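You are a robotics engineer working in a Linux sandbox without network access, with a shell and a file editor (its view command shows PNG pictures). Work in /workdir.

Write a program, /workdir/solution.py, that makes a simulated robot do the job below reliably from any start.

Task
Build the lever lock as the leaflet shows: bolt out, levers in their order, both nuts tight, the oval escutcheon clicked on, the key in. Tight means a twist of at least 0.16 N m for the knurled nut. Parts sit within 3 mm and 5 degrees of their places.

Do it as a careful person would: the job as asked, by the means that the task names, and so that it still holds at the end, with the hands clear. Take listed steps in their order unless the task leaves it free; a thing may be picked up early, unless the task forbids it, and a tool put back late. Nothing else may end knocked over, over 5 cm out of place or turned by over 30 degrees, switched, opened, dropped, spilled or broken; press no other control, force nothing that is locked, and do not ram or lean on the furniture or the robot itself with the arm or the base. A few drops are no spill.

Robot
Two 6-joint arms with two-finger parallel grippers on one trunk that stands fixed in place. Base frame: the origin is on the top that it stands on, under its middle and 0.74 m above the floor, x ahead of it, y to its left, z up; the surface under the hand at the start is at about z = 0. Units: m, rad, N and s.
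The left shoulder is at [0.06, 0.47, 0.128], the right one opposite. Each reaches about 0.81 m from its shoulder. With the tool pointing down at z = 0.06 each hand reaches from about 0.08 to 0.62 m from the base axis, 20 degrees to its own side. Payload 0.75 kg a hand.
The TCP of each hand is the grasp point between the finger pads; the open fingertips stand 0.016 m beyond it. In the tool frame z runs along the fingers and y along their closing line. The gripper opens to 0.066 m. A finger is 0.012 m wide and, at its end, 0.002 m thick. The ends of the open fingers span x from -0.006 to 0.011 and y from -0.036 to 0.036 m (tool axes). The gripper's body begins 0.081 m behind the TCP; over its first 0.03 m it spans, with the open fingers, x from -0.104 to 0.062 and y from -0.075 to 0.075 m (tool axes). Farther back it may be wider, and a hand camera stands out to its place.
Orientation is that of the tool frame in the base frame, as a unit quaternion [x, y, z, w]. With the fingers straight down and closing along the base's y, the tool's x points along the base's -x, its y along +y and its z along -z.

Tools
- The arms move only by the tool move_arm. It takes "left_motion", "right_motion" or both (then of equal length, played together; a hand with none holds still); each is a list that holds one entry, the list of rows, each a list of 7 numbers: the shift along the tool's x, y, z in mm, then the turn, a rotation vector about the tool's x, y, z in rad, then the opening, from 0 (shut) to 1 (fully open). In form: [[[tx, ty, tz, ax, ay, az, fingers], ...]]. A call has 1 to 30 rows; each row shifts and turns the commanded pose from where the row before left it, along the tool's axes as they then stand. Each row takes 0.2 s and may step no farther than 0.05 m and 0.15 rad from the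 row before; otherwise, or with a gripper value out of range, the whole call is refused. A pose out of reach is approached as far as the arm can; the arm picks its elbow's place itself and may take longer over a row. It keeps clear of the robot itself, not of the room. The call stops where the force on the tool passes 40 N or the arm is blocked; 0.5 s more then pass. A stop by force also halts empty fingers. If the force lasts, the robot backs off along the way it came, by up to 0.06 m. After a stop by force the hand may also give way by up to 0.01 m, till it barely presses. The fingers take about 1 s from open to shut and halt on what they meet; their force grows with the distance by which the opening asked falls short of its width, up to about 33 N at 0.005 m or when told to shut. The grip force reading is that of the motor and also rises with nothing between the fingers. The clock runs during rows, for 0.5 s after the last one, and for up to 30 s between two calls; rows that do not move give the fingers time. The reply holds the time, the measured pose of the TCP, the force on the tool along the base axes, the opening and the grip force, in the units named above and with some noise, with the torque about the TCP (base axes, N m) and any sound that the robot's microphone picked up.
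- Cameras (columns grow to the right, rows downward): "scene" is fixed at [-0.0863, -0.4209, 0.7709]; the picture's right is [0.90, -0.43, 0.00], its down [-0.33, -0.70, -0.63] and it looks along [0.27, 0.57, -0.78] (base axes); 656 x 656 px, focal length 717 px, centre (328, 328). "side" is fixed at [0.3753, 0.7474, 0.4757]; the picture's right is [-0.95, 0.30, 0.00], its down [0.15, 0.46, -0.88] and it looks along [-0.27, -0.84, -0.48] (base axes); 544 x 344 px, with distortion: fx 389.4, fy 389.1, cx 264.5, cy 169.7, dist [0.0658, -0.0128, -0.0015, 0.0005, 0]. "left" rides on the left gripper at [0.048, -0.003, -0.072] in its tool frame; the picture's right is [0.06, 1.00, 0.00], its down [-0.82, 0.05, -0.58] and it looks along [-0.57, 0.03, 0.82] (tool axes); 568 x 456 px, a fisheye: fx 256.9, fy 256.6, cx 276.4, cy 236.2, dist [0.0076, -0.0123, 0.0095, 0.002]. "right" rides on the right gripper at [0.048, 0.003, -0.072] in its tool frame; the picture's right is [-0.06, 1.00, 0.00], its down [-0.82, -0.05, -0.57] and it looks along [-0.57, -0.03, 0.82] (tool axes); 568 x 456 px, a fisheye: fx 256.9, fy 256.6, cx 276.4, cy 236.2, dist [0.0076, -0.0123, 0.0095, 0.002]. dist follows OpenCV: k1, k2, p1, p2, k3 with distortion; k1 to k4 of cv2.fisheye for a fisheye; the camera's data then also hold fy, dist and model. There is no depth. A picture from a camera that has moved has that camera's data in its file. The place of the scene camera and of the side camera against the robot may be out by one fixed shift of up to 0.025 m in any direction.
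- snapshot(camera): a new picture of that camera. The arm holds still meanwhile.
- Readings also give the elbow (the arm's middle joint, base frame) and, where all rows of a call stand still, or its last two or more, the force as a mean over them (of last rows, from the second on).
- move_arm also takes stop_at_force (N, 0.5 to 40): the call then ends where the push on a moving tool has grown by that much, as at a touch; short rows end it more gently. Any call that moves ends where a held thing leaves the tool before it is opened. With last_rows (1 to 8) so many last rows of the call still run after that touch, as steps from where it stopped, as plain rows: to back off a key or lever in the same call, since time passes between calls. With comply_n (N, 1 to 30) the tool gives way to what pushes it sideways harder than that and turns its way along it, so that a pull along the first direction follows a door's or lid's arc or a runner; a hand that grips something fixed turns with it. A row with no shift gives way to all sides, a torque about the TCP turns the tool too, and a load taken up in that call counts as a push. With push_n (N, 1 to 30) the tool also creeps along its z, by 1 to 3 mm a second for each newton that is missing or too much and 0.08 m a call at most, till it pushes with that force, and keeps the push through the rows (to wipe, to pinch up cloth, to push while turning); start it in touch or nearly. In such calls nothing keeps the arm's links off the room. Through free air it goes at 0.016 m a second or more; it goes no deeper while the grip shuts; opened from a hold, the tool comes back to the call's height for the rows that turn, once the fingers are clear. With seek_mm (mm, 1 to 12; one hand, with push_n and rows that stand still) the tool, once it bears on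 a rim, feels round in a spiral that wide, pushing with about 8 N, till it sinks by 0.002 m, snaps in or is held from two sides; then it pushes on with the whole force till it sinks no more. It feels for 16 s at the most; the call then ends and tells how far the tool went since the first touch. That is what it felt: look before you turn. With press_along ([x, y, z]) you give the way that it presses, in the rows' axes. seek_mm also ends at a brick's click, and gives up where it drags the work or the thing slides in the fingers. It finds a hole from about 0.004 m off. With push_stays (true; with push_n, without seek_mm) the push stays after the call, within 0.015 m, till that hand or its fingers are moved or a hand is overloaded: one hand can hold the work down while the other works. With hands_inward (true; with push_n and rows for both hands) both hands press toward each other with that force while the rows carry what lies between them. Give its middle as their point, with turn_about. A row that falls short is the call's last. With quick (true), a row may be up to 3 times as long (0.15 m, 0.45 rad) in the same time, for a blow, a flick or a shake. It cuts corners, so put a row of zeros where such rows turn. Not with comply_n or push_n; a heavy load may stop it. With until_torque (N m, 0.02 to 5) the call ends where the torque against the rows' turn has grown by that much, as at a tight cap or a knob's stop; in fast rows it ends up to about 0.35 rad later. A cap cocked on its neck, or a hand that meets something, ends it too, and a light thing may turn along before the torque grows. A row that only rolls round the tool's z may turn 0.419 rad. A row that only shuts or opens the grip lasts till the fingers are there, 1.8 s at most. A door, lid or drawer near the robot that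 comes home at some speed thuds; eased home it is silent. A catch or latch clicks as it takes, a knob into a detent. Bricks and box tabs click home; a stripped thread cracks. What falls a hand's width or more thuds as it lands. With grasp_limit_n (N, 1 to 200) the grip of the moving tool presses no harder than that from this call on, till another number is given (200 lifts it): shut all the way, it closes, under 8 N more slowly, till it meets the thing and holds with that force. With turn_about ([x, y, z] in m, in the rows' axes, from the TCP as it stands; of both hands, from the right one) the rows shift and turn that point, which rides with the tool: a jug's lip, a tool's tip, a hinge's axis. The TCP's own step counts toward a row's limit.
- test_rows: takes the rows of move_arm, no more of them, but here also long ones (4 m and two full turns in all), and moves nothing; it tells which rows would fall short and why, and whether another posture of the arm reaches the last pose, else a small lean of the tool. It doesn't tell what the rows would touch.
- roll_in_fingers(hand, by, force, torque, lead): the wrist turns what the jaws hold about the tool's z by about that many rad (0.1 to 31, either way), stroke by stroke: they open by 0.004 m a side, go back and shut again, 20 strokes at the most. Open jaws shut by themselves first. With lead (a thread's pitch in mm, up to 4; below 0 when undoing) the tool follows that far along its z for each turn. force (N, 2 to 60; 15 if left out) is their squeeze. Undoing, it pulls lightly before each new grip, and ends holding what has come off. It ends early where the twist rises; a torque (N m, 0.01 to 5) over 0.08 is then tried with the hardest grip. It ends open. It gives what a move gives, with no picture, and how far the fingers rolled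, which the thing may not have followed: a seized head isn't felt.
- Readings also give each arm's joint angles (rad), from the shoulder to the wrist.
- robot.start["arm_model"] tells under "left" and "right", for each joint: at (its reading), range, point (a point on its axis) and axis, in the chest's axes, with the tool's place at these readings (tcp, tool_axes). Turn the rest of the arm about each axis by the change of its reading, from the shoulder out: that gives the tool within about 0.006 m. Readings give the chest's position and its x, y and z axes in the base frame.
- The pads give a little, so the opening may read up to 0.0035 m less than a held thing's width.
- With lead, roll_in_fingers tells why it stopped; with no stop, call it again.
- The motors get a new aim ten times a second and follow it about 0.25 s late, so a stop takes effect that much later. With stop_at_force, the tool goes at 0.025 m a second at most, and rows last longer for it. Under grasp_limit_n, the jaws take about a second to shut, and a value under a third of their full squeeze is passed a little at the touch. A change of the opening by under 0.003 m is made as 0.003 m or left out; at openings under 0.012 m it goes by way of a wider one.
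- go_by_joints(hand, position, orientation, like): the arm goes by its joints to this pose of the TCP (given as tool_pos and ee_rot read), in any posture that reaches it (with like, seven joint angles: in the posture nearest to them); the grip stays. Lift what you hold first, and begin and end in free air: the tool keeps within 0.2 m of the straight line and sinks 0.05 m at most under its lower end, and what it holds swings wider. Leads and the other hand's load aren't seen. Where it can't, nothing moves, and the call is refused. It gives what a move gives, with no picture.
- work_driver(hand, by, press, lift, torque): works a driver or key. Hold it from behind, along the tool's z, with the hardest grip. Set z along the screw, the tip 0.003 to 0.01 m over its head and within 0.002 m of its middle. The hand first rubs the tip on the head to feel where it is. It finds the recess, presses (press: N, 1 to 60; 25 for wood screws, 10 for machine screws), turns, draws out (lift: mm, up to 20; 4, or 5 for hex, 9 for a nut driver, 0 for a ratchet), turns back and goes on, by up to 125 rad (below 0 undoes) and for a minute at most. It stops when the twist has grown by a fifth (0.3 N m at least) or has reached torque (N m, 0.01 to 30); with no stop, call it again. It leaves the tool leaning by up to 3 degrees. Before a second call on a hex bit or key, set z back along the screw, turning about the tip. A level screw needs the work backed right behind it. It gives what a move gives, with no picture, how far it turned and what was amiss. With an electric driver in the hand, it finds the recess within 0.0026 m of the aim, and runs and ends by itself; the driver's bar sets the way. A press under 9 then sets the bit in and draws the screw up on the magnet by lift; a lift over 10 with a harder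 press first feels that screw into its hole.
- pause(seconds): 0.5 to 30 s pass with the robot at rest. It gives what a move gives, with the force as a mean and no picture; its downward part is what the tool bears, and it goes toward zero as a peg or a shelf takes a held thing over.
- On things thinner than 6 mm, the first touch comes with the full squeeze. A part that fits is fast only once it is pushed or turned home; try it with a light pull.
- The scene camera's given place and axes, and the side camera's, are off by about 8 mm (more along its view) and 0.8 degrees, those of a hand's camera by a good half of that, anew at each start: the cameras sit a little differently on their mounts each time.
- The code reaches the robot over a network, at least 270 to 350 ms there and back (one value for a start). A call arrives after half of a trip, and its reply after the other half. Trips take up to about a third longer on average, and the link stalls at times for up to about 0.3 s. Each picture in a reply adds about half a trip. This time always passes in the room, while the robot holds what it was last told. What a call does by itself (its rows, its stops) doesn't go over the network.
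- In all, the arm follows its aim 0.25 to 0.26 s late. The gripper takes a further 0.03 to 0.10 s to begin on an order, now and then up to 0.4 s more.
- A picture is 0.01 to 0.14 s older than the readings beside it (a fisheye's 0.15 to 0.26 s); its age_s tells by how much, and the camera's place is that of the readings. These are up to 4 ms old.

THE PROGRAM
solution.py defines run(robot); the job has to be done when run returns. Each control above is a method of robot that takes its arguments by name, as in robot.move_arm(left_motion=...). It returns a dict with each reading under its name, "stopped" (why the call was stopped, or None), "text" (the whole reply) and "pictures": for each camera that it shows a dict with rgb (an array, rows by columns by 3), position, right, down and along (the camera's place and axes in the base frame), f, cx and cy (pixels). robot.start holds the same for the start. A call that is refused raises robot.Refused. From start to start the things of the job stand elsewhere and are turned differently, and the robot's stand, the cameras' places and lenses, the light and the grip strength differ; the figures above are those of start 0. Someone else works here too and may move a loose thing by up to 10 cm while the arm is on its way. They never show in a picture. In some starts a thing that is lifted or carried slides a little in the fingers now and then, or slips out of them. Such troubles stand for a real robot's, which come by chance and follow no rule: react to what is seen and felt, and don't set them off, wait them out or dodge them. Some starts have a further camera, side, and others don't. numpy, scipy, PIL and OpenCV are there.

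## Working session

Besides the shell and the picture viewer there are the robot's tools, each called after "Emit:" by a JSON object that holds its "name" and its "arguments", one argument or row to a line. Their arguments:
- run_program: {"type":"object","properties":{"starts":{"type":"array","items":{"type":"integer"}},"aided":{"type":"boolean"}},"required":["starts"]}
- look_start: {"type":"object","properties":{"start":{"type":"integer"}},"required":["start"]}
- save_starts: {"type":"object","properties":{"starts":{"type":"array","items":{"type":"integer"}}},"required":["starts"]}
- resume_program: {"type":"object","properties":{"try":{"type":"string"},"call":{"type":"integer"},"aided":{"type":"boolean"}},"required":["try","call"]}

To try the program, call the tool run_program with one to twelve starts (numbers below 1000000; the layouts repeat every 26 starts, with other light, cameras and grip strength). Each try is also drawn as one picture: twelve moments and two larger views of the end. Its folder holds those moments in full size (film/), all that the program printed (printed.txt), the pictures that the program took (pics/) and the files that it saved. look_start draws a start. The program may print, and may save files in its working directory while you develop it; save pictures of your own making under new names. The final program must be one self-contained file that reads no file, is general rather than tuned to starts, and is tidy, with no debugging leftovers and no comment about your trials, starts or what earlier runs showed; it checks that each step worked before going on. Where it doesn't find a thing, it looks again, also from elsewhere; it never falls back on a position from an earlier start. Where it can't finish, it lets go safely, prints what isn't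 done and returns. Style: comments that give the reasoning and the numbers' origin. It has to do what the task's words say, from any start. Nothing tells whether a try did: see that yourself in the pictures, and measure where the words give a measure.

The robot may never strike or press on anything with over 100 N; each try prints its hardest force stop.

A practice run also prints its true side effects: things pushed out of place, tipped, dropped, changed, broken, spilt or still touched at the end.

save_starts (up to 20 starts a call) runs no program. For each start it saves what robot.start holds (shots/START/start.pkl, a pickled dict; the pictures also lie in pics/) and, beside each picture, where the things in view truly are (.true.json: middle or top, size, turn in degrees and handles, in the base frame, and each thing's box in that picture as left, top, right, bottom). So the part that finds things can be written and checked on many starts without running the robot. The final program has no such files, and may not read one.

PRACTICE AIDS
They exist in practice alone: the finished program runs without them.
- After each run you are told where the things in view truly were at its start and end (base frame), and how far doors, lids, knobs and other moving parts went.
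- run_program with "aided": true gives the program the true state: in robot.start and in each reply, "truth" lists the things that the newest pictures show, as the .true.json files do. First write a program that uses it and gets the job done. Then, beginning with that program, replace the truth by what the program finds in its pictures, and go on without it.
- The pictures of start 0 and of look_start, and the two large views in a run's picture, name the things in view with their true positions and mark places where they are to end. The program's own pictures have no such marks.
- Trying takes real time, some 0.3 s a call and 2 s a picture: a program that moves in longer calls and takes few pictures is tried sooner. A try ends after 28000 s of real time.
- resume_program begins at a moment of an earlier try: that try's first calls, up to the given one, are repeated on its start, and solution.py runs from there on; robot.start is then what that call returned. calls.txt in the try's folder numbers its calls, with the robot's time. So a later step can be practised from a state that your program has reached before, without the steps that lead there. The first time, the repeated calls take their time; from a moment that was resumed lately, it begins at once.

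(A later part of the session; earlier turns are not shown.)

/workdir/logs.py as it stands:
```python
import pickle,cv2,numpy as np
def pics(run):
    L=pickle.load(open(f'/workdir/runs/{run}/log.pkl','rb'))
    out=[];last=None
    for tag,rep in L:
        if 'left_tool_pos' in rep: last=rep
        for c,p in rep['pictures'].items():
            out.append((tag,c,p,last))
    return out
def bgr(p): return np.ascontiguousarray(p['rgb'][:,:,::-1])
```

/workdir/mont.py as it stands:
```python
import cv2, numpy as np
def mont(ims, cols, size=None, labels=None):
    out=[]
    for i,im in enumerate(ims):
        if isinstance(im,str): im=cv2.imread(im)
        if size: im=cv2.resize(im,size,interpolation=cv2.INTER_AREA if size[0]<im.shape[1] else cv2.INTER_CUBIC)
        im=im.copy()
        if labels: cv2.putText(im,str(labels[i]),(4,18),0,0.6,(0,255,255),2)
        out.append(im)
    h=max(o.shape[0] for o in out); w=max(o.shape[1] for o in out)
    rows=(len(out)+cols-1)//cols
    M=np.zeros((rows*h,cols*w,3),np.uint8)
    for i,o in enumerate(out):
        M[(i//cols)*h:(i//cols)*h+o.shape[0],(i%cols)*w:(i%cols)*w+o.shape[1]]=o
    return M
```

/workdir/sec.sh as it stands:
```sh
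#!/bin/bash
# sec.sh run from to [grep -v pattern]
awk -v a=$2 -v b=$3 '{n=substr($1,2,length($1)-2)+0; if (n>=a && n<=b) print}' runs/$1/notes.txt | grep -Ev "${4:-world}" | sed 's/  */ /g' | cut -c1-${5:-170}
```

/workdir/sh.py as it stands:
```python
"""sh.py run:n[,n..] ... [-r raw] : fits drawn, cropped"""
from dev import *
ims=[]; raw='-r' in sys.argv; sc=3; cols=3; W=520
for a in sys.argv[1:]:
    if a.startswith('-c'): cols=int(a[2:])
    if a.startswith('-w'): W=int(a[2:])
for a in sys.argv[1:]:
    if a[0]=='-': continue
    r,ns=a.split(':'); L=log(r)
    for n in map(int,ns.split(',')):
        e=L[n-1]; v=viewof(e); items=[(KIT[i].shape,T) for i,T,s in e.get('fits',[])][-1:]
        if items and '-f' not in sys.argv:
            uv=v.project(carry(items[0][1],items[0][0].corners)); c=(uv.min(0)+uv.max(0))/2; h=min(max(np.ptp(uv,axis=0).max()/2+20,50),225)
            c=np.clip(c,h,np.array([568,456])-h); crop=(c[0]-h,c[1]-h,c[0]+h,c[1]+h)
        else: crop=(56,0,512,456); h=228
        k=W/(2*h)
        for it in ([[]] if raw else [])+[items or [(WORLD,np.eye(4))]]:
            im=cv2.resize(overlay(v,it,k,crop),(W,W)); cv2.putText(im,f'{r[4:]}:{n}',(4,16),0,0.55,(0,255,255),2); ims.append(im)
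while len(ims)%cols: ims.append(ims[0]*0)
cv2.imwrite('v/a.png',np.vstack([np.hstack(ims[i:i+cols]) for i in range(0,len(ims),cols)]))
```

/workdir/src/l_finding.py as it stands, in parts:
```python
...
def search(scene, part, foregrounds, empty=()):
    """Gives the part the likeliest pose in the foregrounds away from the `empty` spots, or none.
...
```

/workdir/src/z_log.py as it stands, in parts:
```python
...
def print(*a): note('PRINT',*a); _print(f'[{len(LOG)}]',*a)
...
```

Emit:
{"name": "run_program", "arguments": {
  "starts": [58,61,67,68,71,75,76,108],
  "aided": true
}}

```text
start 58: the program ran to its end; ended at 2952 s after 912 calls; force stops 0; side effects: none; picture: runs/023_start58/film.png
truly, at the start (base frame, m): lock bolt middle [0.351, -0.016, 0.023], turned -127.0 degrees; red-tipped lever middle [0.277, 0.226, 0.023], turned -90.0 degrees; white-tipped lever middle [0.13, 0.226, 0.023], turned -90.0 degrees; blue-tipped lever middle [0.204, 0.331, 0.023], turned -90.0 degrees; black-tipped lever middle [0.276, 0.331, 0.023], turned -90.0 degrees; green-tipped lever middle [0.13, 0.331, 0.023], turned -90.0 degrees; purple-tipped lever middle [0.203, 0.226, 0.023], turned -90.0 degrees; spring comb middle [0.329, 0.294, 0.022], turned 86.0 degrees; ward block middle [0.113, 0.097, 0.02], turned 100.0 degrees; lock cap middle [0.206, -0.07, 0.019], turned -90.0 degrees; six-lever key middle [0.133, -0.17, 0.054], turned -90.0 degrees; knurled nut middle [0.203, -0.238, 0.011], turned 178.0 degrees; knurled nut middle [0.231, -0.277, 0.007], turned -114.0 degrees; oval escutcheon middle [0.105, -0.055, 0.024], turned 0.0 degrees; lock leaflet middle [0.528, 0.106, 0.133], turned -88.0 degrees; lever lock case middle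 [0.211, 0.08, 0.03], turned -90.0 degrees
truly, at the end (base frame, m): lock bolt middle [0.301, 0.02, 0.025], turned -91.0 degrees; red-tipped lever middle [0.297, -0.005, 0.016], turned -93.0 degrees; white-tipped lever middle [0.301, -0.005, 0.019], turned -94.0 degrees; blue-tipped lever middle [0.299, -0.005, 0.021], turned -94.0 degrees; black-tipped lever middle [0.293, -0.005, 0.023], turned -95.0 degrees; green-tipped lever middle [0.3, 0.003, 0.029], turned -91.0 degrees; purple-tipped lever middle [0.232, 0.072, 0.016], turned -91.0 degrees; spring comb middle [0.254, 0.07, 0.025], turned -90.0 degrees; ward block middle [0.182, 0.088, 0.023], turned -90.0 degrees; lock cap middle [0.211, 0.079, 0.042], turned -90.0 degrees; six-lever key middle [0.201, 0.088, 0.057], turned -89.0 degrees; knurled nut middle [0.177, 0.032, 0.044], turned -41.0 degrees; knurled nut middle [0.252, 0.129, 0.044], turned 165.0 degrees; oval escutcheon middle [0.195, 0.087, 0.05], turned -91.0 degrees; lock leaflet middle [0.528, 0.106, 0.133], turned -88.0 degrees; lever lock case middle [0.211, 0.08, 0.03], turned -90.0 degrees
[64] Trouble: the left hand was stopped
[216] Trouble: the left hand was stopped on its way
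[264] Trouble: the left hand was stopped
[303] Trouble: the green lever cannot be seated as it is held
[378] Trouble: the green lever was not found
[426] Trouble: the green lever was not found
[474] Trouble: the green lever was not found
[522] Trouble: the green lever was not found
[570] Trouble: the green lever was not found
[618] Trouble: the green lever was not found
[650] Trouble: the purple lever is not down in its place
[693] Trouble: the right hand was stopped
[912] BAD ['green lever']
calls 912 secs 3945 MB 423

start 61: the program ran to its end; ended at 2103 s after 637 calls; force stops 0; side effects: none; picture: runs/023_start61/film.png
truly, at the start (base frame, m): lock bolt middle [0.355, -0.003, 0.025], turned -90.0 degrees; red-tipped lever middle [0.328, 0.276, 0.023], turned -90.0 degrees; white-tipped lever middle [0.181, 0.276, 0.023], turned -90.0 degrees; blue-tipped lever middle [0.254, 0.381, 0.023], turned -90.0 degrees; black-tipped lever middle [0.327, 0.381, 0.023], turned -90.0 degrees; green-tipped lever middle [0.18, 0.381, 0.023], turned -90.0 degrees; purple-tipped lever middle [0.253, 0.276, 0.023], turned -90.0 degrees; spring comb middle [0.379, 0.226, 0.022], turned -37.0 degrees; ward block middle [0.127, 0.295, 0.02], turned 89.0 degrees; lock cap middle [0.256, -0.02, 0.019], turned -90.0 degrees; six-lever key middle [0.183, -0.12, 0.054], turned -90.0 degrees; knurled nut middle [0.247, -0.144, 0.019], turned -118.0 degrees; knurled nut middle [0.416, -0.117, 0.007], turned -161.0 degrees; oval escutcheon middle [0.155, -0.005, 0.024], turned 0.0 degrees; lever lock case middle [0.261, 0.13, 0.03], turned -90.0 degrees; lock kit board middle [0.255, 0.13, 0.019], turned -90.0 degrees
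truly, at the end (base frame, m): lock bolt middle [0.284, 0.146, 0.028], turned -90.0 degrees; red-tipped lever middle [0.281, 0.121, 0.019], turned -89.0 degrees; white-tipped lever middle [0.284, 0.121, 0.021], turned -90.0 degrees; blue-tipped lever middle [0.282, 0.121, 0.024], turned -89.0 degrees; black-tipped lever middle [0.28, 0.121, 0.026], turned -90.0 degrees; green-tipped lever middle [0.283, 0.121, 0.029], turned -90.0 degrees; purple-tipped lever middle [0.282, 0.121, 0.031], turned -90.0 degrees; spring comb middle [0.304, 0.119, 0.025], turned -90.0 degrees; ward block middle [0.233, 0.137, 0.023], turned -90.0 degrees; lock cap middle [0.262, 0.128, 0.042], turned -90.0 degrees; six-lever key middle [0.251, 0.137, 0.057], turned -90.0 degrees; knurled nut middle [0.228, 0.081, 0.044], turned 171.0 degrees; knurled nut middle [0.303, 0.178, 0.044], turned -5.0 degrees; oval escutcheon middle [0.245, 0.136, 0.05], turned 90.0 degrees; lock leaflet middle [0.539, 0.181, 0.133], turned -83.0 degrees; lever lock case middle [0.262, 0.129, 0.03], turned -90.0 degrees
[637] BAD []
calls 637 secs 3292 MB 328

start 67: the program ran to its end; ended at 1997 s after 585 calls; force stops 0; side effects: none; picture: runs/023_start67/film.png
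truly, at the start (base frame, m): lock bolt middle [0.389, -0.067, 0.026], turned -165.0 degrees; red-tipped lever middle [0.328, 0.276, 0.023], turned -90.0 degrees; white-tipped lever middle [0.181, 0.276, 0.023], turned -90.0 degrees; blue-tipped lever middle [0.254, 0.381, 0.023], turned -90.0 degrees; black-tipped lever middle [0.327, 0.381, 0.023], turned -90.0 degrees; green-tipped lever middle [0.18, 0.381, 0.023], turned -90.0 degrees; purple-tipped lever middle [0.253, 0.276, 0.023], turned -90.0 degrees; spring comb middle [0.377, 0.23, 0.022], turned 138.0 degrees; ward block middle [0.124, 0.33, 0.02], turned -172.0 degrees; lock cap middle [0.256, -0.02, 0.019], turned -90.0 degrees; six-lever key middle [0.183, -0.12, 0.054], turned -90.0 degrees; knurled nut middle [0.372, -0.142, 0.019], turned -96.0 degrees; knurled nut middle [0.241, -0.18, 0.011], turned 165.0 degrees; oval escutcheon middle [0.155, -0.005, 0.024], turned 0.0 degrees; lever lock case middle [0.261, 0.13, 0.03], turned -90.0 degrees; lock kit board middle [0.255, 0.13, 0.019], turned -90.0 degrees
truly, at the end (base frame, m): lock bolt middle [0.283, 0.148, 0.028], turned -90.0 degrees; red-tipped lever middle [0.281, 0.122, 0.019], turned -90.0 degrees; white-tipped lever middle [0.284, 0.122, 0.021], turned -90.0 degrees; blue-tipped lever middle [0.283, 0.123, 0.024], turned -91.0 degrees; black-tipped lever middle [0.281, 0.123, 0.026], turned -91.0 degrees; green-tipped lever middle [0.283, 0.123, 0.029], turned -90.0 degrees; purple-tipped lever middle [0.281, 0.123, 0.031], turned -90.0 degrees; spring comb middle [0.305, 0.121, 0.025], turned 90.0 degrees; ward block middle [0.233, 0.138, 0.023], turned -90.0 degrees; lock cap middle [0.262, 0.13, 0.042], turned -90.0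 degrees; six-lever key middle [0.251, 0.138, 0.057], turned -90.0 degrees; knurled nut middle [0.303, 0.18, 0.044], turned 159.0 degrees; knurled nut middle [0.228, 0.083, 0.044], turned -131.0 degrees; oval escutcheon middle [0.245, 0.138, 0.05], turned 90.0 degrees; lever lock case middle [0.262, 0.131, 0.03], turned -90.0 degrees; lock kit board middle [0.255, 0.13, 0.019], turned -90.0 degrees
[352] Trouble: the nut is not where it was
[585] BAD []
calls 585 secs 3060 MB 321

start 68: the program ran to its end; ended at 1751 s after 536 calls; force stops 0; side effects: none; picture: runs/023_start68/film.png
truly, at the start (base frame, m): lock bolt middle [0.423, 0.011, 0.013], turned 108.0 degrees; red-tipped lever middle [0.328, 0.276, 0.023], turned -90.0 degrees; white-tipped lever middle [0.181, 0.276, 0.023], turned -90.0 degrees; blue-tipped lever middle [0.254, 0.381, 0.023], turned -90.0 degrees; black-tipped lever middle [0.327, 0.381, 0.023], turned -90.0 degrees; green-tipped lever middle [0.18, 0.381, 0.023], turned -90.0 degrees; purple-tipped lever middle [0.253, 0.276, 0.023], turned -90.0 degrees; spring comb middle [0.386, 0.25, 0.022], turned -162.0 degrees; ward block middle [0.148, 0.078, 0.02], turned -111.0 degrees; lock cap middle [0.268, -0.051, 0.019], turned -2.0 degrees; six-lever key middle [0.183, -0.12, 0.054], turned -90.0 degrees; knurled nut middle [0.424, -0.122, 0.007], turned 152.0 degrees; knurled nut middle [0.376, -0.127, 0.019], turned 52.0 degrees; oval escutcheon middle [0.155, -0.005, 0.024], turned 0.0 degrees; lever lock case middle [0.261, 0.13, 0.03], turned -90.0 degrees; lock kit board middle [0.255, 0.13, 0.019], turned -90.0 degrees
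truly, at the end (base frame, m): lock bolt middle [0.283, 0.146, 0.028], turned -90.0 degrees; red-tipped lever middle [0.28, 0.121, 0.019], turned -90.0 degrees; white-tipped lever middle [0.283, 0.121, 0.021], turned -90.0 degrees; blue-tipped lever middle [0.282, 0.121, 0.024], turned -90.0 degrees; black-tipped lever middle [0.28, 0.121, 0.026], turned -91.0 degrees; green-tipped lever middle [0.283, 0.121, 0.029], turned -91.0 degrees; purple-tipped lever middle [0.281, 0.121, 0.031], turned -90.0 degrees; spring comb middle [0.303, 0.12, 0.025], turned 90.0 degrees; ward block middle [0.232, 0.137, 0.023], turned -90.0 degrees; lock cap middle [0.26, 0.13, 0.042], turned -90.0 degrees; six-lever key middle [0.249, 0.138, 0.057], turned -89.0 degrees; knurled nut middle [0.302, 0.179, 0.044], turned -110.0 degrees; knurled nut middle [0.227, 0.082, 0.044], turned 144.0 degrees; oval escutcheon middle [0.243, 0.138, 0.05], turned 89.0 degrees; lever lock case middle [0.261, 0.13, 0.03], turned -90.0 degrees; lock kit board middle [0.255, 0.13, 0.019], turned -90.0 degrees
[536] BAD []
calls 536 secs 2729 MB 313

start 71: the program ran to its end; ended at 1996 s after 625 calls; force stops 0; side effects: none; picture: runs/023_start71/film.png
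truly, at the start (base frame, m): lock bolt middle [0.407, -0.112, 0.021], turned -66.0 degrees; red-tipped lever middle [0.328, 0.276, 0.023], turned -90.0 degrees; white-tipped lever middle [0.181, 0.276, 0.023], turned -90.0 degrees; blue-tipped lever middle [0.254, 0.381, 0.023], turned -90.0 degrees; black-tipped lever middle [0.327, 0.381, 0.023], turned -90.0 degrees; green-tipped lever middle [0.18, 0.381, 0.023], turned -90.0 degrees; purple-tipped lever middle [0.253, 0.276, 0.023], turned -90.0 degrees; spring comb middle [0.362, 0.148, 0.022], turned -123.0 degrees; ward block middle [0.176, 0.096, 0.02], turned -99.0 degrees; lock cap middle [0.256, -0.02, 0.019], turned -90.0 degrees; six-lever key middle [0.183, -0.12, 0.054], turned -90.0 degrees; knurled nut middle [0.261, -0.151, 0.019], turned 175.0 degrees; knurled nut middle [0.309, -0.164, 0.019], turned -147.0 degrees; oval escutcheon middle [0.155, -0.005, 0.024], turned 0.0 degrees; lever lock case middle [0.261, 0.13, 0.03], turned -90.0 degrees; lock kit board middle [0.255, 0.13, 0.019], turned -90.0 degrees
truly, at the end (base frame, m): lock bolt middle [0.282, 0.148, 0.028], turned -89.0 degrees; red-tipped lever middle [0.279, 0.122, 0.019], turned -87.0 degrees; white-tipped lever middle [0.282, 0.122, 0.021], turned -88.0 degrees; blue-tipped lever middle [0.282, 0.122, 0.024], turned -91.0 degrees; black-tipped lever middle [0.279, 0.122, 0.026], turned -91.0 degrees; green-tipped lever middle [0.282, 0.122, 0.029], turned -89.0 degrees; purple-tipped lever middle [0.28, 0.122, 0.031], turned -90.0 degrees; spring comb middle [0.304, 0.12, 0.025], turned 90.0 degrees; ward block middle [0.231, 0.138, 0.023], turned -90.0 degrees; lock cap middle [0.261, 0.131, 0.042], turned -90.0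 degrees; six-lever key middle [0.25, 0.139, 0.057], turned -91.0 degrees; knurled nut middle [0.301, 0.179, 0.044], turned 84.0 degrees; knurled nut middle [0.226, 0.082, 0.044], turned 114.0 degrees; oval escutcheon middle [0.244, 0.139, 0.05], turned 90.0 degrees; lock leaflet middle [0.513, 0.208, 0.133], turned -88.0 degrees; lever lock case middle [0.26, 0.13, 0.03], turned -90.0 degrees
[33] Trouble: the spring comb cannot be seated as it is held
[625] BAD []
calls 625 secs 3076 MB 332

start 75: the program ran to its end; ended at 2175 s after 681 calls; force stops 0; side effects: none; picture: runs/023_start75/film.png
truly, at the start (base frame, m): lock bolt middle [0.356, -0.009, 0.02], turned 99.0 degrees; red-tipped lever middle [0.278, 0.226, 0.023], turned -90.0 degrees; white-tipped lever middle [0.131, 0.226, 0.023], turned -90.0 degrees; blue-tipped lever middle [0.204, 0.331, 0.023], turned -90.0 degrees; black-tipped lever middle [0.277, 0.331, 0.023], turned -90.0 degrees; green-tipped lever middle [0.13, 0.331, 0.023], turned -90.0 degrees; purple-tipped lever middle [0.203, 0.226, 0.023], turned -90.0 degrees; spring comb middle [0.336, 0.128, 0.022], turned 97.0 degrees; ward block middle [0.069, -0.227, 0.008], turned -53.0 degrees; lock cap middle [0.206, -0.07, 0.019], turned -90.0 degrees; six-lever key middle [0.133, -0.17, 0.054], turned -90.0 degrees; knurled nut middle [0.33, -0.166, 0.019], turned 77.0 degrees; knurled nut middle [0.19, -0.242, 0.007], turned 164.0 degrees; oval escutcheon middle [0.105, -0.055, 0.024], turned 0.0 degrees; lock leaflet middle [0.505, 0.082, 0.133], turned -93.0 degrees; lever lock case middle [0.211, 0.08, 0.03], turned -90.0 degrees
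truly, at the end (base frame, m): lock bolt middle [0.232, 0.098, 0.028], turned -90.0 degrees; red-tipped lever middle [0.23, 0.072, 0.019], turned -89.0 degrees; white-tipped lever middle [0.233, 0.072, 0.021], turned -89.0 degrees; blue-tipped lever middle [0.231, 0.072, 0.024], turned -89.0 degrees; black-tipped lever middle [0.229, 0.072, 0.026], turned -90.0 degrees; green-tipped lever middle [0.232, 0.073, 0.029], turned -89.0 degrees; purple-tipped lever middle [0.231, 0.072, 0.031], turned -90.0 degrees; spring comb middle [0.254, 0.071, 0.025], turned 90.0 degrees; ward block middle [0.182, 0.089, 0.023], turned -90.0 degrees; lock cap middle [0.211, 0.079, 0.042], turned -90.0 degrees; six-lever key middle [0.2, 0.087, 0.057], turned -91.0 degrees; knurled nut middle [0.177, 0.032, 0.044], turned 24.0 degrees; knurled nut middle [0.252, 0.129, 0.044], turned -126.0 degrees; oval escutcheon middle [0.194, 0.087, 0.05], turned -90.0 degrees; lock leaflet middle [0.505, 0.082, 0.133], turned -93.0 degrees; lever lock case middle [0.211, 0.08, 0.03], turned -90.0 degrees
[681] BAD []
calls 681 secs 3494 MB 319

start 76: the program ran to its end; ended at 1895 s after 556 calls; force stops 0; side effects: none; picture: runs/023_start76/film.png
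truly, at the start (base frame, m): lock bolt middle [0.362, -0.119, 0.02], turned -104.0 degrees; red-tipped lever middle [0.278, 0.226, 0.023], turned -90.0 degrees; white-tipped lever middle [0.131, 0.226, 0.023], turned -90.0 degrees; blue-tipped lever middle [0.204, 0.331, 0.023], turned -90.0 degrees; black-tipped lever middle [0.277, 0.331, 0.023], turned -90.0 degrees; green-tipped lever middle [0.13, 0.331, 0.023], turned -90.0 degrees; purple-tipped lever middle [0.203, 0.226, 0.023], turned -90.0 degrees; spring comb middle [0.388, 0.142, 0.01], turned 113.0 degrees; ward block middle [0.128, 0.1, 0.02], turned -111.0 degrees; lock cap middle [0.206, -0.07, 0.019], turned -90.0 degrees; six-lever key middle [0.133, -0.17, 0.054], turned -90.0 degrees; knurled nut middle [0.208, -0.163, 0.019], turned -1.0 degrees; knurled nut middle [0.291, -0.159, 0.019], turned 145.0 degrees; oval escutcheon middle [0.105, -0.055, 0.024], turned 0.0 degrees; lock leaflet middle [0.518, 0.097, 0.133], turned -89.0 degrees; lever lock case middle [0.211, 0.08, 0.03], turned -90.0 degrees
truly, at the end (base frame, m): lock bolt middle [0.233, 0.098, 0.028], turned -90.0 degrees; red-tipped lever middle [0.231, 0.072, 0.019], turned -89.0 degrees; white-tipped lever middle [0.234, 0.072, 0.021], turned -90.0 degrees; blue-tipped lever middle [0.233, 0.072, 0.024], turned -90.0 degrees; black-tipped lever middle [0.23, 0.072, 0.026], turned -90.0 degrees; green-tipped lever middle [0.233, 0.072, 0.029], turned -89.0 degrees; purple-tipped lever middle [0.231, 0.072, 0.031], turned -89.0 degrees; spring comb middle [0.254, 0.071, 0.025], turned 90.0 degrees; ward block middle [0.182, 0.088, 0.023], turned -90.0 degrees; lock cap middle [0.211, 0.08, 0.042], turned -90.0 degrees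; six-lever key middle [0.2, 0.088, 0.057], turned -91.0 degrees; knurled nut middle [0.177, 0.032, 0.044], turned 71.0 degrees; knurled nut middle [0.252, 0.129, 0.044], turned -30.0 degrees; oval escutcheon middle [0.194, 0.088, 0.05], turned -89.0 degrees; lock leaflet middle [0.518, 0.097, 0.133], turned -89.0 degrees; lever lock case middle [0.211, 0.08, 0.03], turned -90.0 degrees
[556] BAD []
calls 556 secs 2995 MB 317

start 108: the program ran to its end; ended at 2154 s after 624 calls; force stops 0; side effects: none; picture: runs/023_start108/film.png
truly, at the start (base frame, m): lock bolt middle [0.406, -0.014, 0.018], turned -89.0 degrees; red-tipped lever middle [0.328, 0.276, 0.023], turned -90.0 degrees; white-tipped lever middle [0.181, 0.276, 0.023], turned -90.0 degrees; blue-tipped lever middle [0.254, 0.381, 0.023], turned -90.0 degrees; black-tipped lever middle [0.327, 0.381, 0.023], turned -90.0 degrees; green-tipped lever middle [0.18, 0.381, 0.023], turned -90.0 degrees; purple-tipped lever middle [0.253, 0.276, 0.023], turned -90.0 degrees; spring comb middle [0.403, 0.345, 0.01], turned -94.0 degrees; ward block middle [0.106, 0.325, 0.015], turned -144.0 degrees; lock cap middle [0.258, -0.013, 0.019], turned 88.0 degrees; six-lever key middle [0.183, -0.12, 0.054], turned -90.0 degrees; knurled nut middle [0.274, -0.203, 0.007], turned 25.0 degrees; knurled nut middle [0.421, -0.136, 0.007], turned -28.0 degrees; oval escutcheon middle [0.155, -0.005, 0.024], turned 0.0 degrees; lock leaflet middle [0.547, 0.208, 0.133], turned -92.0 degrees; lever lock case middle [0.261, 0.13, 0.03], turned -90.0 degrees
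truly, at the end (base frame, m): lock bolt middle [0.282, 0.147, 0.028], turned -90.0 degrees; red-tipped lever middle [0.279, 0.122, 0.019], turned -88.0 degrees; white-tipped lever middle [0.282, 0.122, 0.021], turned -89.0 degrees; blue-tipped lever middle [0.282, 0.122, 0.024], turned -91.0 degrees; black-tipped lever middle [0.279, 0.121, 0.026], turned -91.0 degrees; green-tipped lever middle [0.282, 0.121, 0.029], turned -90.0 degrees; purple-tipped lever middle [0.28, 0.121, 0.031], turned -90.0 degrees; spring comb middle [0.303, 0.12, 0.025], turned 90.0 degrees; ward block middle [0.232, 0.138, 0.023], turned -90.0 degrees; lock cap middle [0.26, 0.129, 0.042], turned -90.0 degrees; six-lever key middle [0.249, 0.137, 0.057], turned -89.0 degrees; knurled nut middle [0.226, 0.081, 0.044], turned -68.0 degrees; knurled nut middle [0.301, 0.178, 0.044], turned 106.0 degrees; oval escutcheon middle [0.243, 0.137, 0.05], turned -91.0 degrees; lock leaflet middle [0.547, 0.208, 0.133], turned -92.0 degrees; lever lock case middle [0.26, 0.129, 0.03], turned -90.0 degrees
[624] BAD []
calls 624 secs 3206 MB 356
```

```bash
cd /workdir && ./sec.sh 023_start58 270 335 'world|examine' 165
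```

```text
[270] move 9.5 miss [-0.14 0.06 -1.53] 0.41deg F [1.1, -2.4, -1.4] open 45.0
[271] track green lever 0.89 n177 d [ 0.17 -0.78 0.72 0.25 -0.2 0.01] | err [-0.2 1.1 1.1] yaw -0.3 tilt 0.3/0
[271] rating 0.76
[272] move 31.2 miss [-0.15 0.4 0.64] 0.38deg F [-0.5, 1.2, 0.4] open 45.0
[273] track green lever 0.85 n170 d [ 0.09 -0.3 -0.1 0.34 -0.34 0. ] | err [-0.1 0.8 1.1] yaw -0.3 tilt 0.5/0
[274] move 12.7 miss [-0.55 1.05 -0.53] 0.18deg F [0.7, 0.7, -1.7] open 45.0
[275] move 1.3 miss [ 0.12 -0.46 -0.36] 0.12deg F [-0.6, 1.6, -0.4] open 45.0
[276] grip 0 -> 27.7 33.3
[277] move 20.0 miss [-0.28 -1.24 0.98] 0.77deg F [-0.2, 0.3, -0.5] open 27.7
[278] hand green lever 0.88 n144 d [-0.09 -0.16 0.01 -0.23 0.38 0.06] seat [-104.39 256.24 15.91 -0.22 -0.37 -0.76] | err [-0.4 0.2 1.1] yaw 0.2 tilt 0.4/1
[278] -- lead_in
[279] move 276.8 miss [-2.04 0.95 -4.85] 0.96deg F [-1.3, 0.3, -1.5] open 25.4
[280] hand green lever 0.38 n127 SLID d [ 1.88 0.63 3.21 3. -4.07 -1.12] seat [-1.65 1.22 26.37 -3.4 3.44 -0.7 ] | err [ 0.4 -5.7 7.1] yaw 6.3 tilt 4.8/0
[281] move 5.3 miss [0.95 0.21 0.41] 0.23deg F [-1.0, 2.2, -0.9] open 25.4
[282] move 1.1 miss [-0.04 -1. 0.3 ] 0.18deg F [-0.1, -1.9, 5.3] open 25.4
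[283] move 1.0 miss [-0.05 -0.5 0.39] 0.13deg F [-0.9, 1.6, -0.2] open 25.4
[284] hand green lever 0.37 n126 d [-0.18 0.49 0.04 0.11 0.23 -1.27] seat [-0.31 -0.87 20.4 0.13 0.41 -1.15] | err [ 0.9 -6.9 6.7] yaw 4.8 tilt 0.4/5
[285] move 1.0 miss [ 0.16 -0.99 0.38] 0.16deg F [-0.7, -1.0, 4.5] open 25.4
[286] move 1.1 miss [ 0.15 -0.88 0.33] 0.24deg F [1.0, -2.7, 6.2] open 25.4
[287] move 1.0 miss [ 0.05 -0.98 0.13] 0.28deg F [0.0, -2.3, 4.5] open 25.4
[288] move 1.0 miss [-0.04 -0.58 0.14] 0.16deg F [0.1, -1.1, 2.8] open 25.4
[289] hand green lever 0.39 n126 d [-0.07 0.01 0.02 -0.06 0.42 -0.01] seat [ 0. -0.33 20.18 0.32 -0.09 -0.07] | err [ 0.7 -6.3 6.6] yaw 4.9 tilt 0.3/6
[290] move 10.3 miss [ 0.08 -0.66 9.67] 0.72deg F [-0.9, 0.5, 13.8] open 25.3
[291] hand green lever 0.41 n127 d [ 0.38 -0.03 0.39 0.01 0.12 -0.26] seat [ 0.02 -0.35 20.42 -0.5 -0.22 -0.15] | err [ 1.8 -7.3 6.4] yaw 4.8 tilt 0.5/6
[291] -- wiggle
[294] move 4.5 miss [-0.12 -0.13 3.18] 0.53deg F [-1.2, 0.0, 3.7] open 25.3
[295] move 9.6 miss [-0.33 1.03 8.63] 0.39deg F [-2.3, 4.7, 11.7] open 25.2
[296] hand green lever 0.38 n127 d [ 0.26 -0.11 0.08 -0.1 0.03 0.94] seat [ 0.03 1.27 18.77 -0.24 -0.61 1. ] | err [ 1.3 -7.7 6.9] yaw 5.0 tilt 0.7/8
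[296] -- wiggle
[299] move 4.0 miss [-0.09 0.17 1.87] 0.57deg F [0.0, 0.8, 4.4] open 25.2
[300] move 6.9 miss [-0.79 1.72 5.82] 0.27deg F [-2.6, 3.1, 7.6] open 25.2
[301] hand green lever 0.36 n126 d [ 0.39 0.01 -0.18 0.32 -1.56 1.42] seat [-0.19 1.95 16.5 -1.67 -0.08 1.61] | err [ 1.8 -8. 7. ] yaw 6.6 tilt 1.7/12
[302] move 3.5 miss [ 0.11 -0.01 -3.69] 0.12deg F [2.2, -4.5, 1.7] open 25.1
[303] hand green lever 0.35 n125 d [ 0.15 -0.03 -0.1 0.04 -0.35 0.09] seat [-0.22 2.12 16.37 -2.01 -0.14 1.62] | err [ 1.7 -7.9 6.7] yaw 6.6 tilt 2.0/12
[303] PRINT Trouble: the green lever cannot be seated as it is held
[303] -- put_away
[304] move 12.8 miss [-1.43 1.91 -6.82] 0.78deg F [1.6, -2.8, -4.6] open 25.1
[305] hand green lever 0.57 n101 SLID d [ 6.17 -0.67 -2.86 -2.04 -17.5 -0.57] seat [ -2.85 8.28 26.18 -18.82 -1.84 -0.22] | err [ 1. -3.7 3. ] yaw 4.8 tilt 18.9/18
[305] -- set_down
[306] move 105.0 miss [-1.82 -0.87 3.56] 0.20deg F [-0.2, -1.2, 1.0] open 24.5
[307] hand green lever 0.68 n95 SLID d [ 3.96 -0.18 -2.1 2.35 -2.32 -2.29] seat [ 65.04 -66.21 20.69 -21.44 0.97 -1.38] | err [ 2.3 -1.6 2.3] yaw 1.6 tilt 21.5/21
[308] move 11.6 miss [-1.36 0.94 2.88] 0.61deg F [-2.9, 6.2, 1.3] open 24.4
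[309] move 3.3 miss [-0.62 0.15 1.42] 0.18deg F [-2.6, 4.7, 1.9] open 24.4
[310] move 7.5 miss [-0.14 -1.26 6.86] 0.52deg F [-2.1, 1.7, 9.9] open 24.4
[311] grip 38.6 -> 38.3 0.0
[312] move 35.2 miss [-2.04 0.12 -7.74] 0.85deg F [1.7, -4.7, 1.2] open 38.4
[313] grip 66.0 -> 66.0 0.0
[313] -- put_away
[313] -- find
[314] move 22.6 miss [-1.28 0.06 -8.21] 0.58deg F [1.8, -3.8, 0.0] open 66.0
[317] move 14.4 miss [0.04 0.16 0.55] 0.34deg F [2.3, -3.6, -0.3] open 66.0
[318] inspect green lever False [ 89.9 -78.1 12.8] y-0 t19
[319] move 86.5 miss [-0.63 1.57 2.81] 0.20deg F [-2.0, 4.6, -0.9] open 66.0
[322] move 9.5 miss [ 1.09 -0.08 -3.25] 0.32deg F [0.3, -0.2, 0.6] open 66.0
[325] move 16.6 miss [0.12 0.33 1.31] 0.27deg F [1.4, -2.5, 0.9] open 66.0
[326] search green lever None
[328] move 435.6 miss [-3.52 0.88 -0.24] 1.51deg F [-0.8, -0.1, -0.4] open 66.0
[329] move 314.2 miss [ 0.41 -2.63 -4.33] 1.25deg F [-1.1, -3.1, -1.6] open 66.0
[331] move 114.5 miss [ 0.03 2.67 -1.93] 0.38deg F [1.4, 1.6, 0.5] open 66.0
[333] move 198.4 miss [-0.11 0.07 0.09] 0.81deg F [0.0, -0.9, 1.4] open 66.0
[335] move 307.9 miss [-1.48 0.82 -1.88] 1.07deg F [-0.5, -0.7, -0.7] open 66.0
```

View /workdir/runs/023_start58/film.png

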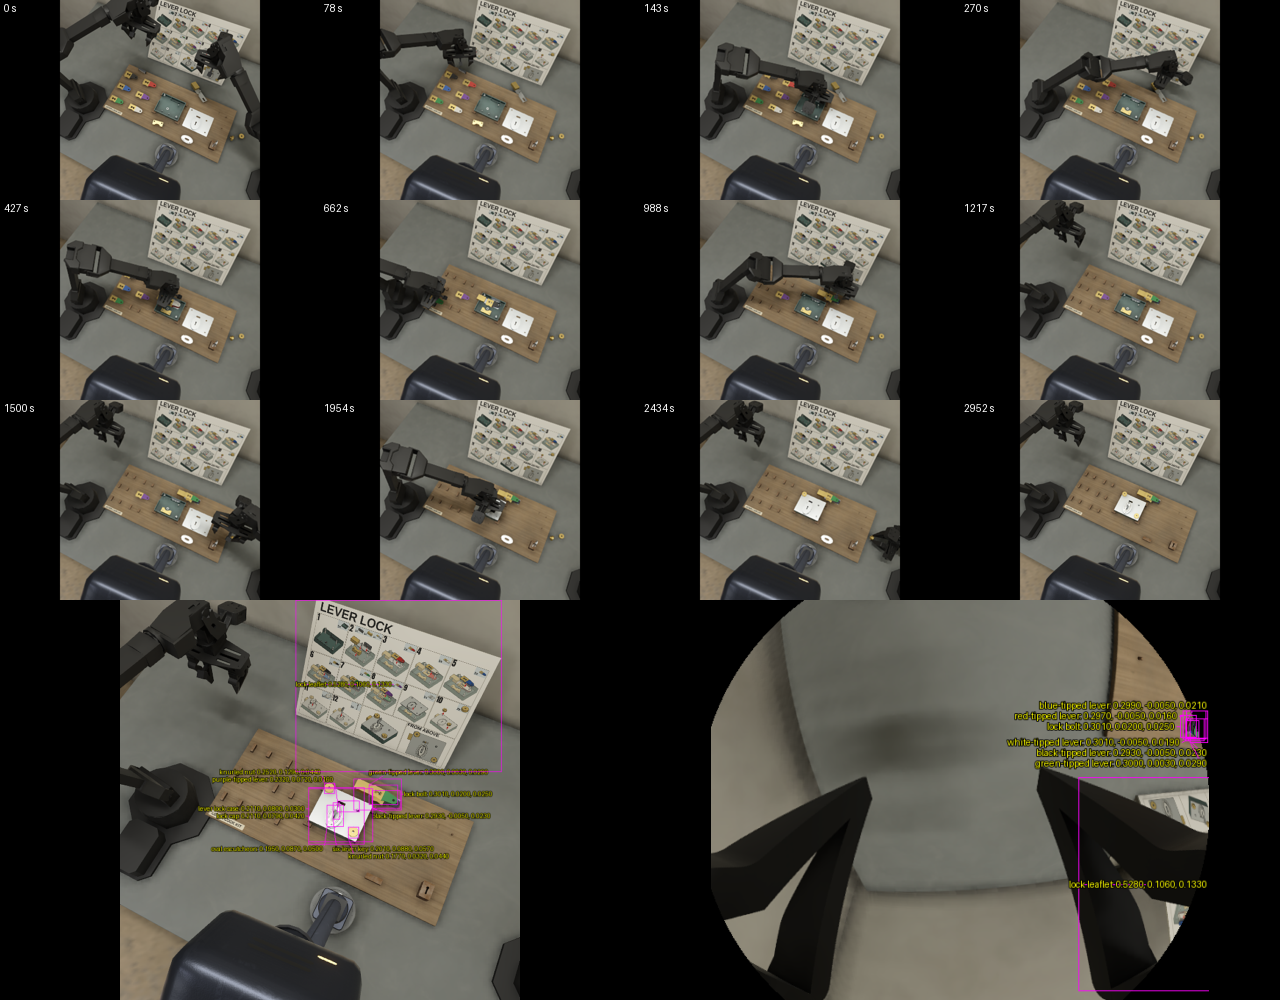

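```bash
cd /workdir && cat > s27.py <<'EOF'
import re,glob,numpy as np,collections
rows=[]
for f in sorted(glob.glob('runs/02[123]_*/notes.txt')):
    first=None; op0=op=None
    for l in open(f):
        m=re.match(r'\[(\d+)\] grip 0 -> ([\d.]+)',l)
        if m: first=None; op0=op=float(m[2])
        m=re.search(r'open ([\d.]+)',l)
        if m: op=float(m[1])
        m=re.match(r'\[(\d+)\]\s+hand (.*?) ([\d.]+) n(\d+).*err \[(.*?)\] yaw (\S+) tilt (\S+)/(\S+)',l)
        if m:
            s=float(m[3]); e=np.array(m[5].split(),float)
            if first is None: first=s; e0=e
            rows.append((f.split('/')[1],int(m[1]),m[2],s,first,int(m[4]),np.linalg.norm(e[:2]),abs(e[2]-e0[2]),float(m[6]),op-op0,abs(float(m[7])-float(m[8]))))
by=collections.defaultdict(list)
for r in rows: by[r[2].split()[-1]].append(r)
for k,v in by.items():
    s=np.array([r[3] for r in v]); q=np.array([r[3]/r[4] for r in v]); e=np.array([r[6] for r in v]); do=np.array([r[9] for r in v])
    print(k,len(v),'support pct1,5,50',np.percentile(s,[1,5,50]).round(2),'ratio',np.percentile(q,[1,5,50]).round(2),'err50,95,99',np.percentile(e,[50,95,99]).round(1),'dopen',np.percentile(do,[1,5,50,99]).round(1))
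last=None
for r in rows:
    k=r[2].split()[-1]
    if (r[6]>3 or r[3]<0.45 or abs(r[9])>1.2 or r[10]>5) and (r[0],r[2])!=last:
        last=(r[0],r[2]); print(r[0],r[1],r[2],'s%.2f first%.2f n%d exy%.1f ez%.1f yaw%.0f dopen%.1f dtilt%.0f'%r[3:])
EOF
python3 s27.py
```

```text
comb 223 support pct1,5,50 [0.5  0.57 0.73] ratio [0.8  0.85 1.  ] err50,95,99 [0.8 3.8 4.1] dopen [0. 0. 0. 0.]
block 159 support pct1,5,50 [0.66 0.72 0.85] ratio [0.93 1.   1.06] err50,95,99 [0.7 2.2 3.7] dopen [0. 0. 0. 0.]
bolt 222 support pct1,5,50 [0.66 0.74 0.88] ratio [0.91 0.95 1.  ] err50,95,99 [0.7 2.4 3.2] dopen [0. 0. 0. 0.]
lever 962 support pct1,5,50 [0.55 0.7  0.82] ratio [0.63 0.8  0.93] err50,95,99 [0.6 1.6 5.4] dopen [-1.  -0.2  0.   0. ]
cap 230 support pct1,5,50 [0.21 0.64 0.69] ratio [0.44 0.91 0.96] err50,95,99 [ 0.9 11.8 21. ] dopen [-0.3 -0.3  0.   0.8]
nut 322 support pct1,5,50 [0.58 0.62 0.73] ratio [0.85 0.93 1.01] err50,95,99 [0.9 2.  6.1] dopen [-0.3 -0.1  0.   0. ]
escutcheon 94 support pct1,5,50 [0.64 0.72 0.84] ratio [0.76 0.8  0.9 ] err50,95,99 [0.8 1.7 2.8] dopen [-0.2 -0.   0.   0. ]
key 405 support pct1,5,50 [0.18 0.34 0.53] ratio [0.56 0.83 1.05] err50,95,99 [ 1.3 13.2 20.4] dopen [-4.5 -1.9  0.   0.2]
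021_start26 480 nut s0.74 first0.74 n63 exy6.9 ez0.0 yaw132 dopen0.0 dtilt1
021_start33 34 spring comb s0.62 first0.56 n141 exy3.3 ez0.2 yaw-0 dopen0.0 dtilt2
021_start33 604 key s0.43 first0.54 n150 exy0.2 ez1.6 yaw-0 dopen0.0 dtilt0
021_start39 30 spring comb s0.74 first0.74 n145 exy3.0 ez0.0 yaw180 dopen0.0 dtilt0
021_start39 654 key s0.35 first0.35 n166 exy3.0 ez0.0 yaw179 dopen0.0 dtilt0
021_start40 808 key s0.44 first0.44 n146 exy1.8 ez0.0 yaw0 dopen0.0 dtilt1
021_start44 164 bolt s0.84 first0.79 n141 exy3.4 ez0.3 yaw-0 dopen0.0 dtilt0
021_start44 401 green lever s0.70 first0.70 n89 exy6.2 ez0.0 yaw-2 dopen0.0 dtilt1
021_start44 632 escutcheon s0.92 first0.92 n92 exy3.4 ez0.0 yaw179 dopen0.0 dtilt0
021_start44 887 key s0.43 first0.43 n159 exy1.6 ez0.0 yaw-1 dopen0.0 dtilt1
021_start51 85 ward block s0.65 first0.65 n135 exy6.0 ez0.0 yaw-2 dopen0.0 dtilt1
021_start51 342 nut s0.78 first0.76 n54 exy1.0 ez1.8 yaw-155 dopen-1.3 dtilt1
021_start51 683 key s0.32 first0.32 n155 exy3.1 ez0.0 yaw-0 dopen0.0 dtilt1
021_start55 52 spring comb s0.62 first0.77 n414 exy0.2 ez0.1 yaw-0 dopen0.0 dtilt5
021_start55 79 ward block s0.75 first0.75 n125 exy4.2 ez0.0 yaw0 dopen0.0 dtilt0
021_start55 146 bolt s0.90 first0.90 n124 exy3.5 ez0.0 yaw0 dopen0.0 dtilt0
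021_start55 340 purple lever s0.88 first0.88 n164 exy6.6 ez0.0 yaw0 dopen0.0 dtilt0
022_start54 445 nut s0.63 first0.63 n52 exy5.3 ez0.0 yaw178 dopen0.0 dtilt0
022_start59 475 nut s0.64 first0.64 n63 exy0.5 ez0.0 yaw148 dopen0.0 dtilt5
022_start59 594 key s0.42 first0.42 n153 exy0.8 ez0.0 yaw0 dopen0.0 dtilt2
022_start62 347 green lever s0.66 first0.92 n157 exy0.1 ez1.0 yaw0 dopen0.0 dtilt6
022_start72 486 nut s0.77 first0.77 n57 exy3.1 ez0.0 yaw-123 dopen-0.2 dtilt1
022_start72 742 key s0.56 first0.55 n145 exy3.3 ez1.5 yaw0 dopen0.0 dtilt1
022_start73 120 bolt s0.90 first0.90 n145 exy3.1 ez0.0 yaw0 dopen0.0 dtilt1
022_start81 403 cap s0.68 first0.68 n333 exy5.8 ez4.6 yaw0 dopen0.0 dtilt0
022_start81 790 nut s0.70 first0.70 n69 exy14.9 ez0.0 yaw36 dopen0.0 dtilt1
022_start81 1058 key s0.49 first0.45 n169 exy3.3 ez0.1 yaw1 dopen0.0 dtilt5
023_start108 600 key s0.49 first0.49 n151 exy3.1 ez0.0 yaw0 dopen0.0 dtilt1
023_start58 280 green lever s0.38 first0.88 n127 exy5.7 ez6.0 yaw6 dopen-2.3 dtilt5
023_start67 69 ward block s0.89 first0.66 n137 exy3.2 ez5.8 yaw-0 dopen0.0 dtilt1
023_start67 115 bolt s0.83 first0.83 n224 exy3.2 ez0.0 yaw-1 dopen0.0 dtilt0
023_start67 465 nut s0.67 first0.67 n55 exy6.2 ez0.0 yaw-180 dopen0.0 dtilt2
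023_start67 567 key s0.34 first0.34 n151 exy1.3 ez0.0 yaw-1 dopen0.0 dtilt1
023_start71 56 spring comb s0.41 first0.41 n414 exy0.3 ez0.0 yaw-180 dopen0.0 dtilt4
023_start71 600 key s0.39 first0.39 n150 exy3.3 ez0.0 yaw-1 dopen0.0 dtilt0
023_start75 83 ward block s0.72 first0.72 n136 exy3.4 ez0.0 yaw-1 dopen0.0 dtilt0
023_start76 410 nut s0.47 first0.63 n53 exy0.4 ez3.4 yaw-67 dopen-0.2 dtilt8
```

```bash
cd /workdir && python3 sh.py 023_start58:278,280,289,305 -c2 -w560 && cat dev.py s25.py | head -90
```

```text
import pickle,glob,sys,os
_src=sorted(glob.glob('/workdir/src/[a-y]_*.py'))
for _f in _src: exec(compile(open(_f).read(),_f,'exec'))
from mont import mont
from logs import pics,bgr
np.set_printoptions(precision=2, suppress=True, linewidth=170)
def rect(v,T,x0,x1,y0,y1,sc=8,grid=10):
    """top view of plane z=0 of frame T; picture up = +x, left = +y"""
    xs=np.arange(x1,x0,-1/sc); ys=np.arange(y1,y0,-1/sc)
    P=np.stack([*np.meshgrid(xs,ys,indexing='ij'),np.zeros((len(xs),len(ys)))],-1)
    im=v.sample(v.rgb,v.project(carry(T,P)),cv2.INTER_CUBIC)
    im=np.ascontiguousarray(np.clip(im,0,255).astype(np.uint8)[:,:,::-1])
    if grid:
        o=im.copy()
        for x in np.arange(np.ceil(x0/grid)*grid,x1,grid):
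            r=int(round((x1-x)*sc)); cv2.line(o,(0,r),(im.shape[1],r),(0,0,255),1); cv2.putText(im,str(int(x)),(0,r-2),0,0.45,(255,255,0),1)
        for y in np.arange(np.ceil(y0/grid)*grid,y1,grid):
            c=int(round((y1-y)*sc)); cv2.line(o,(c,0),(c,im.shape[0]),(0,0,255),1); cv2.putText(im,str(int(y)),(c+2,12),0,0.45,(255,255,0),1)
        im=cv2.addWeighted(im,0.7,o,0.3,0)
    return im
def overlay(v,items,sc=3,crop=None,rot=True,pad=15):
    im=cv2.resize(np.clip(v.rgb,0,255).astype(np.uint8)[:,:,::-1],None,fx=sc,fy=sc,interpolation=cv2.INTER_CUBIC)
    allp=[]
    cols=[(0,0,255),(255,0,255),(0,255,0),(255,255,0),(0,255,255)]
    for k,(sh,T) in enumerate(items):
        s=sh.seen_from(carry(inverse(T),v.eye))
        uv=v.project(carry(T,sh.points[s]))
        if k==0: allp=uv
        for u in uv: cv2.circle(im,tuple(int(round(c*4)) for c in np.clip((u+0.5)*sc-0.5,-1e4,1e4)),4,cols[k%5],-1,cv2.LINE_AA,2)
    if crop is True:
        lo=np.maximum(allp.min(0)-pad,0);hi=allp.max(0)+pad; crop=(lo[0],lo[1],hi[0],hi[1])
    if crop is not None:
        x0,y0,x1,y1=[int(c*sc) for c in crop]; im=im[y0:y1,x0:x1]
    return cv2.rotate(im,cv2.ROTATE_180) if rot else im
def zoom(v,crop,sc=4,grid=20):
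    x0,y0,x1,y1=crop
    im=cv2.resize(np.clip(v.rgb[y0:y1,x0:x1],0,255).astype(np.uint8)[:,:,::-1],None,fx=sc,fy=sc,interpolation=cv2.INTER_CUBIC)
    for x in range(-(-x0//grid)*grid,x1,grid):
        c=int((x-x0+0.5)*sc); cv2.putText(im,str(x),(c+2,12),0,0.45,(255,255,0),1)
        for y in range(-(-y0//grid)*grid,y1,grid):
            r=int((y-y0+0.5)*sc); cv2.drawMarker(im,(c,r),(0,0,255),cv2.MARKER_CROSS,7)
    for y in range(-(-y0//grid)*grid,y1,grid):
        cv2.putText(im,str(y),(0,int((y-y0+0.5)*sc)-2),0,0.45,(255,255,0),1)
    return im
def dark_mask(v,th=62):
    """crude finger mask for offline work"""
    g=cv2.GaussianBlur(v.rgb,(0,0),1.0)
    m=((g.max(2)<th)&((g[...,1]-g[...,0])<4)).astype(np.uint8)
    m=cv2.morphologyEx(m,cv2.MORPH_OPEN,np.ones((5,5),np.uint8))
    n,l=cv2.connectedComponents(m)
    keep=set(l[:,0])|set(l[:,-1])|set(l[-1]); keep.discard(0)
    return np.isin(l,list(keep))
def common_mask(V,th=0.85):
    med=np.percentile(np.array([v.rgb.max(2) for v in V]),75,axis=0)
    m=(med<75).astype(np.uint8)
    m=cv2.dilate(m,np.ones((7,7),np.uint8))
    for v in V: v.free[m>0]=0
def bundle(make,params,free,obs,rounds=(2,1.5,1.5),fixpose=False,verbose=True,psig=3.0,slack=None,skip=()):
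    """make(params,counts)->Shape ; obs: list of [view,T,others]; refines params[free] and each T"""
    p0=dict(params); params=dict(params); glare=np.zeros(len(obs)); T0=[o[1].copy() for o in obs]
    for reach in rounds:
        S=make(params,None)
        dS=[]
        for k in free:
            q=dict(params); q[k]+=0.02; dS.append((make(q,S.counts).points-S.points)/0.02)
        dS=np.array(dS).reshape(len(free),len(S.points),3)
        tr=[]
        for v,T,oth in obs:
            idx,px,n,w=v.outline(S,T,oth); off,f,sg=v.trace(px,n,reach)
            tr.append((idx,n,(px*n).sum(1)+off,w*f,sg))
        dp=np.zeros(len(free)); N=len(free)+7*len(obs)
        for it in range(5):
            H=np.zeros((N,N)); g=np.zeros(N); rms=[]
            pts=S.points+np.tensordot(dp,dS,1)
            for j,(o,(idx,n,aim,w,sg)) in enumerate(zip(obs,tr)):
                v,T,_=o; P=pts[idx]; at=v.project(carry(T,P))
                ac=np.stack([((v.project(carry(T,P+0.05*a))-at)*n).sum(1) for a in (X,Y,Z)],1)/0.05
                J=np.c_[(dS[:,idx]*ac).sum(2).T,ac,np.radians(np.cross(P,ac)),-sg]
                r=aim-(at*n).sum(1)+glare[j]*sg
                ww=w/(1+(r/(0.3*reach+0.1))**2)**2
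                ii=np.r_[np.arange(len(free)),len(free)+7*j+np.arange(7)]
                H[np.ix_(ii,ii)]+=J.T@(J*ww[:,None]); g[ii]+=J.T@(ww*r)
                sl=np.r_[[1e-3]*6 if fixpose else (slack if slack is not None else [50]*6),0.4]
                jj=ii[-7:]; H[jj,jj]+=1/sl**2; g[jj]-=np.r_[as_step(inverse(T0[j])@T),glare[j]]/sl**2
                rms.append(np.sqrt((ww*r*r).sum()/max(ww.sum(),1e-6)))
            for i,k in enumerate(free):
                H[i,i]+=1/psig**2; g[i]-=(params[k]+dp[i]-p0[k])/psig**2
            st=np.linalg.solve(H,g); dp+=st[:len(free)]
            for j,o in enumerate(obs):
                s=st[len(free)+7*j:][:7]; o[1]=o[1]@as_pose(s[:6]); glare[j]+=s[6]
```

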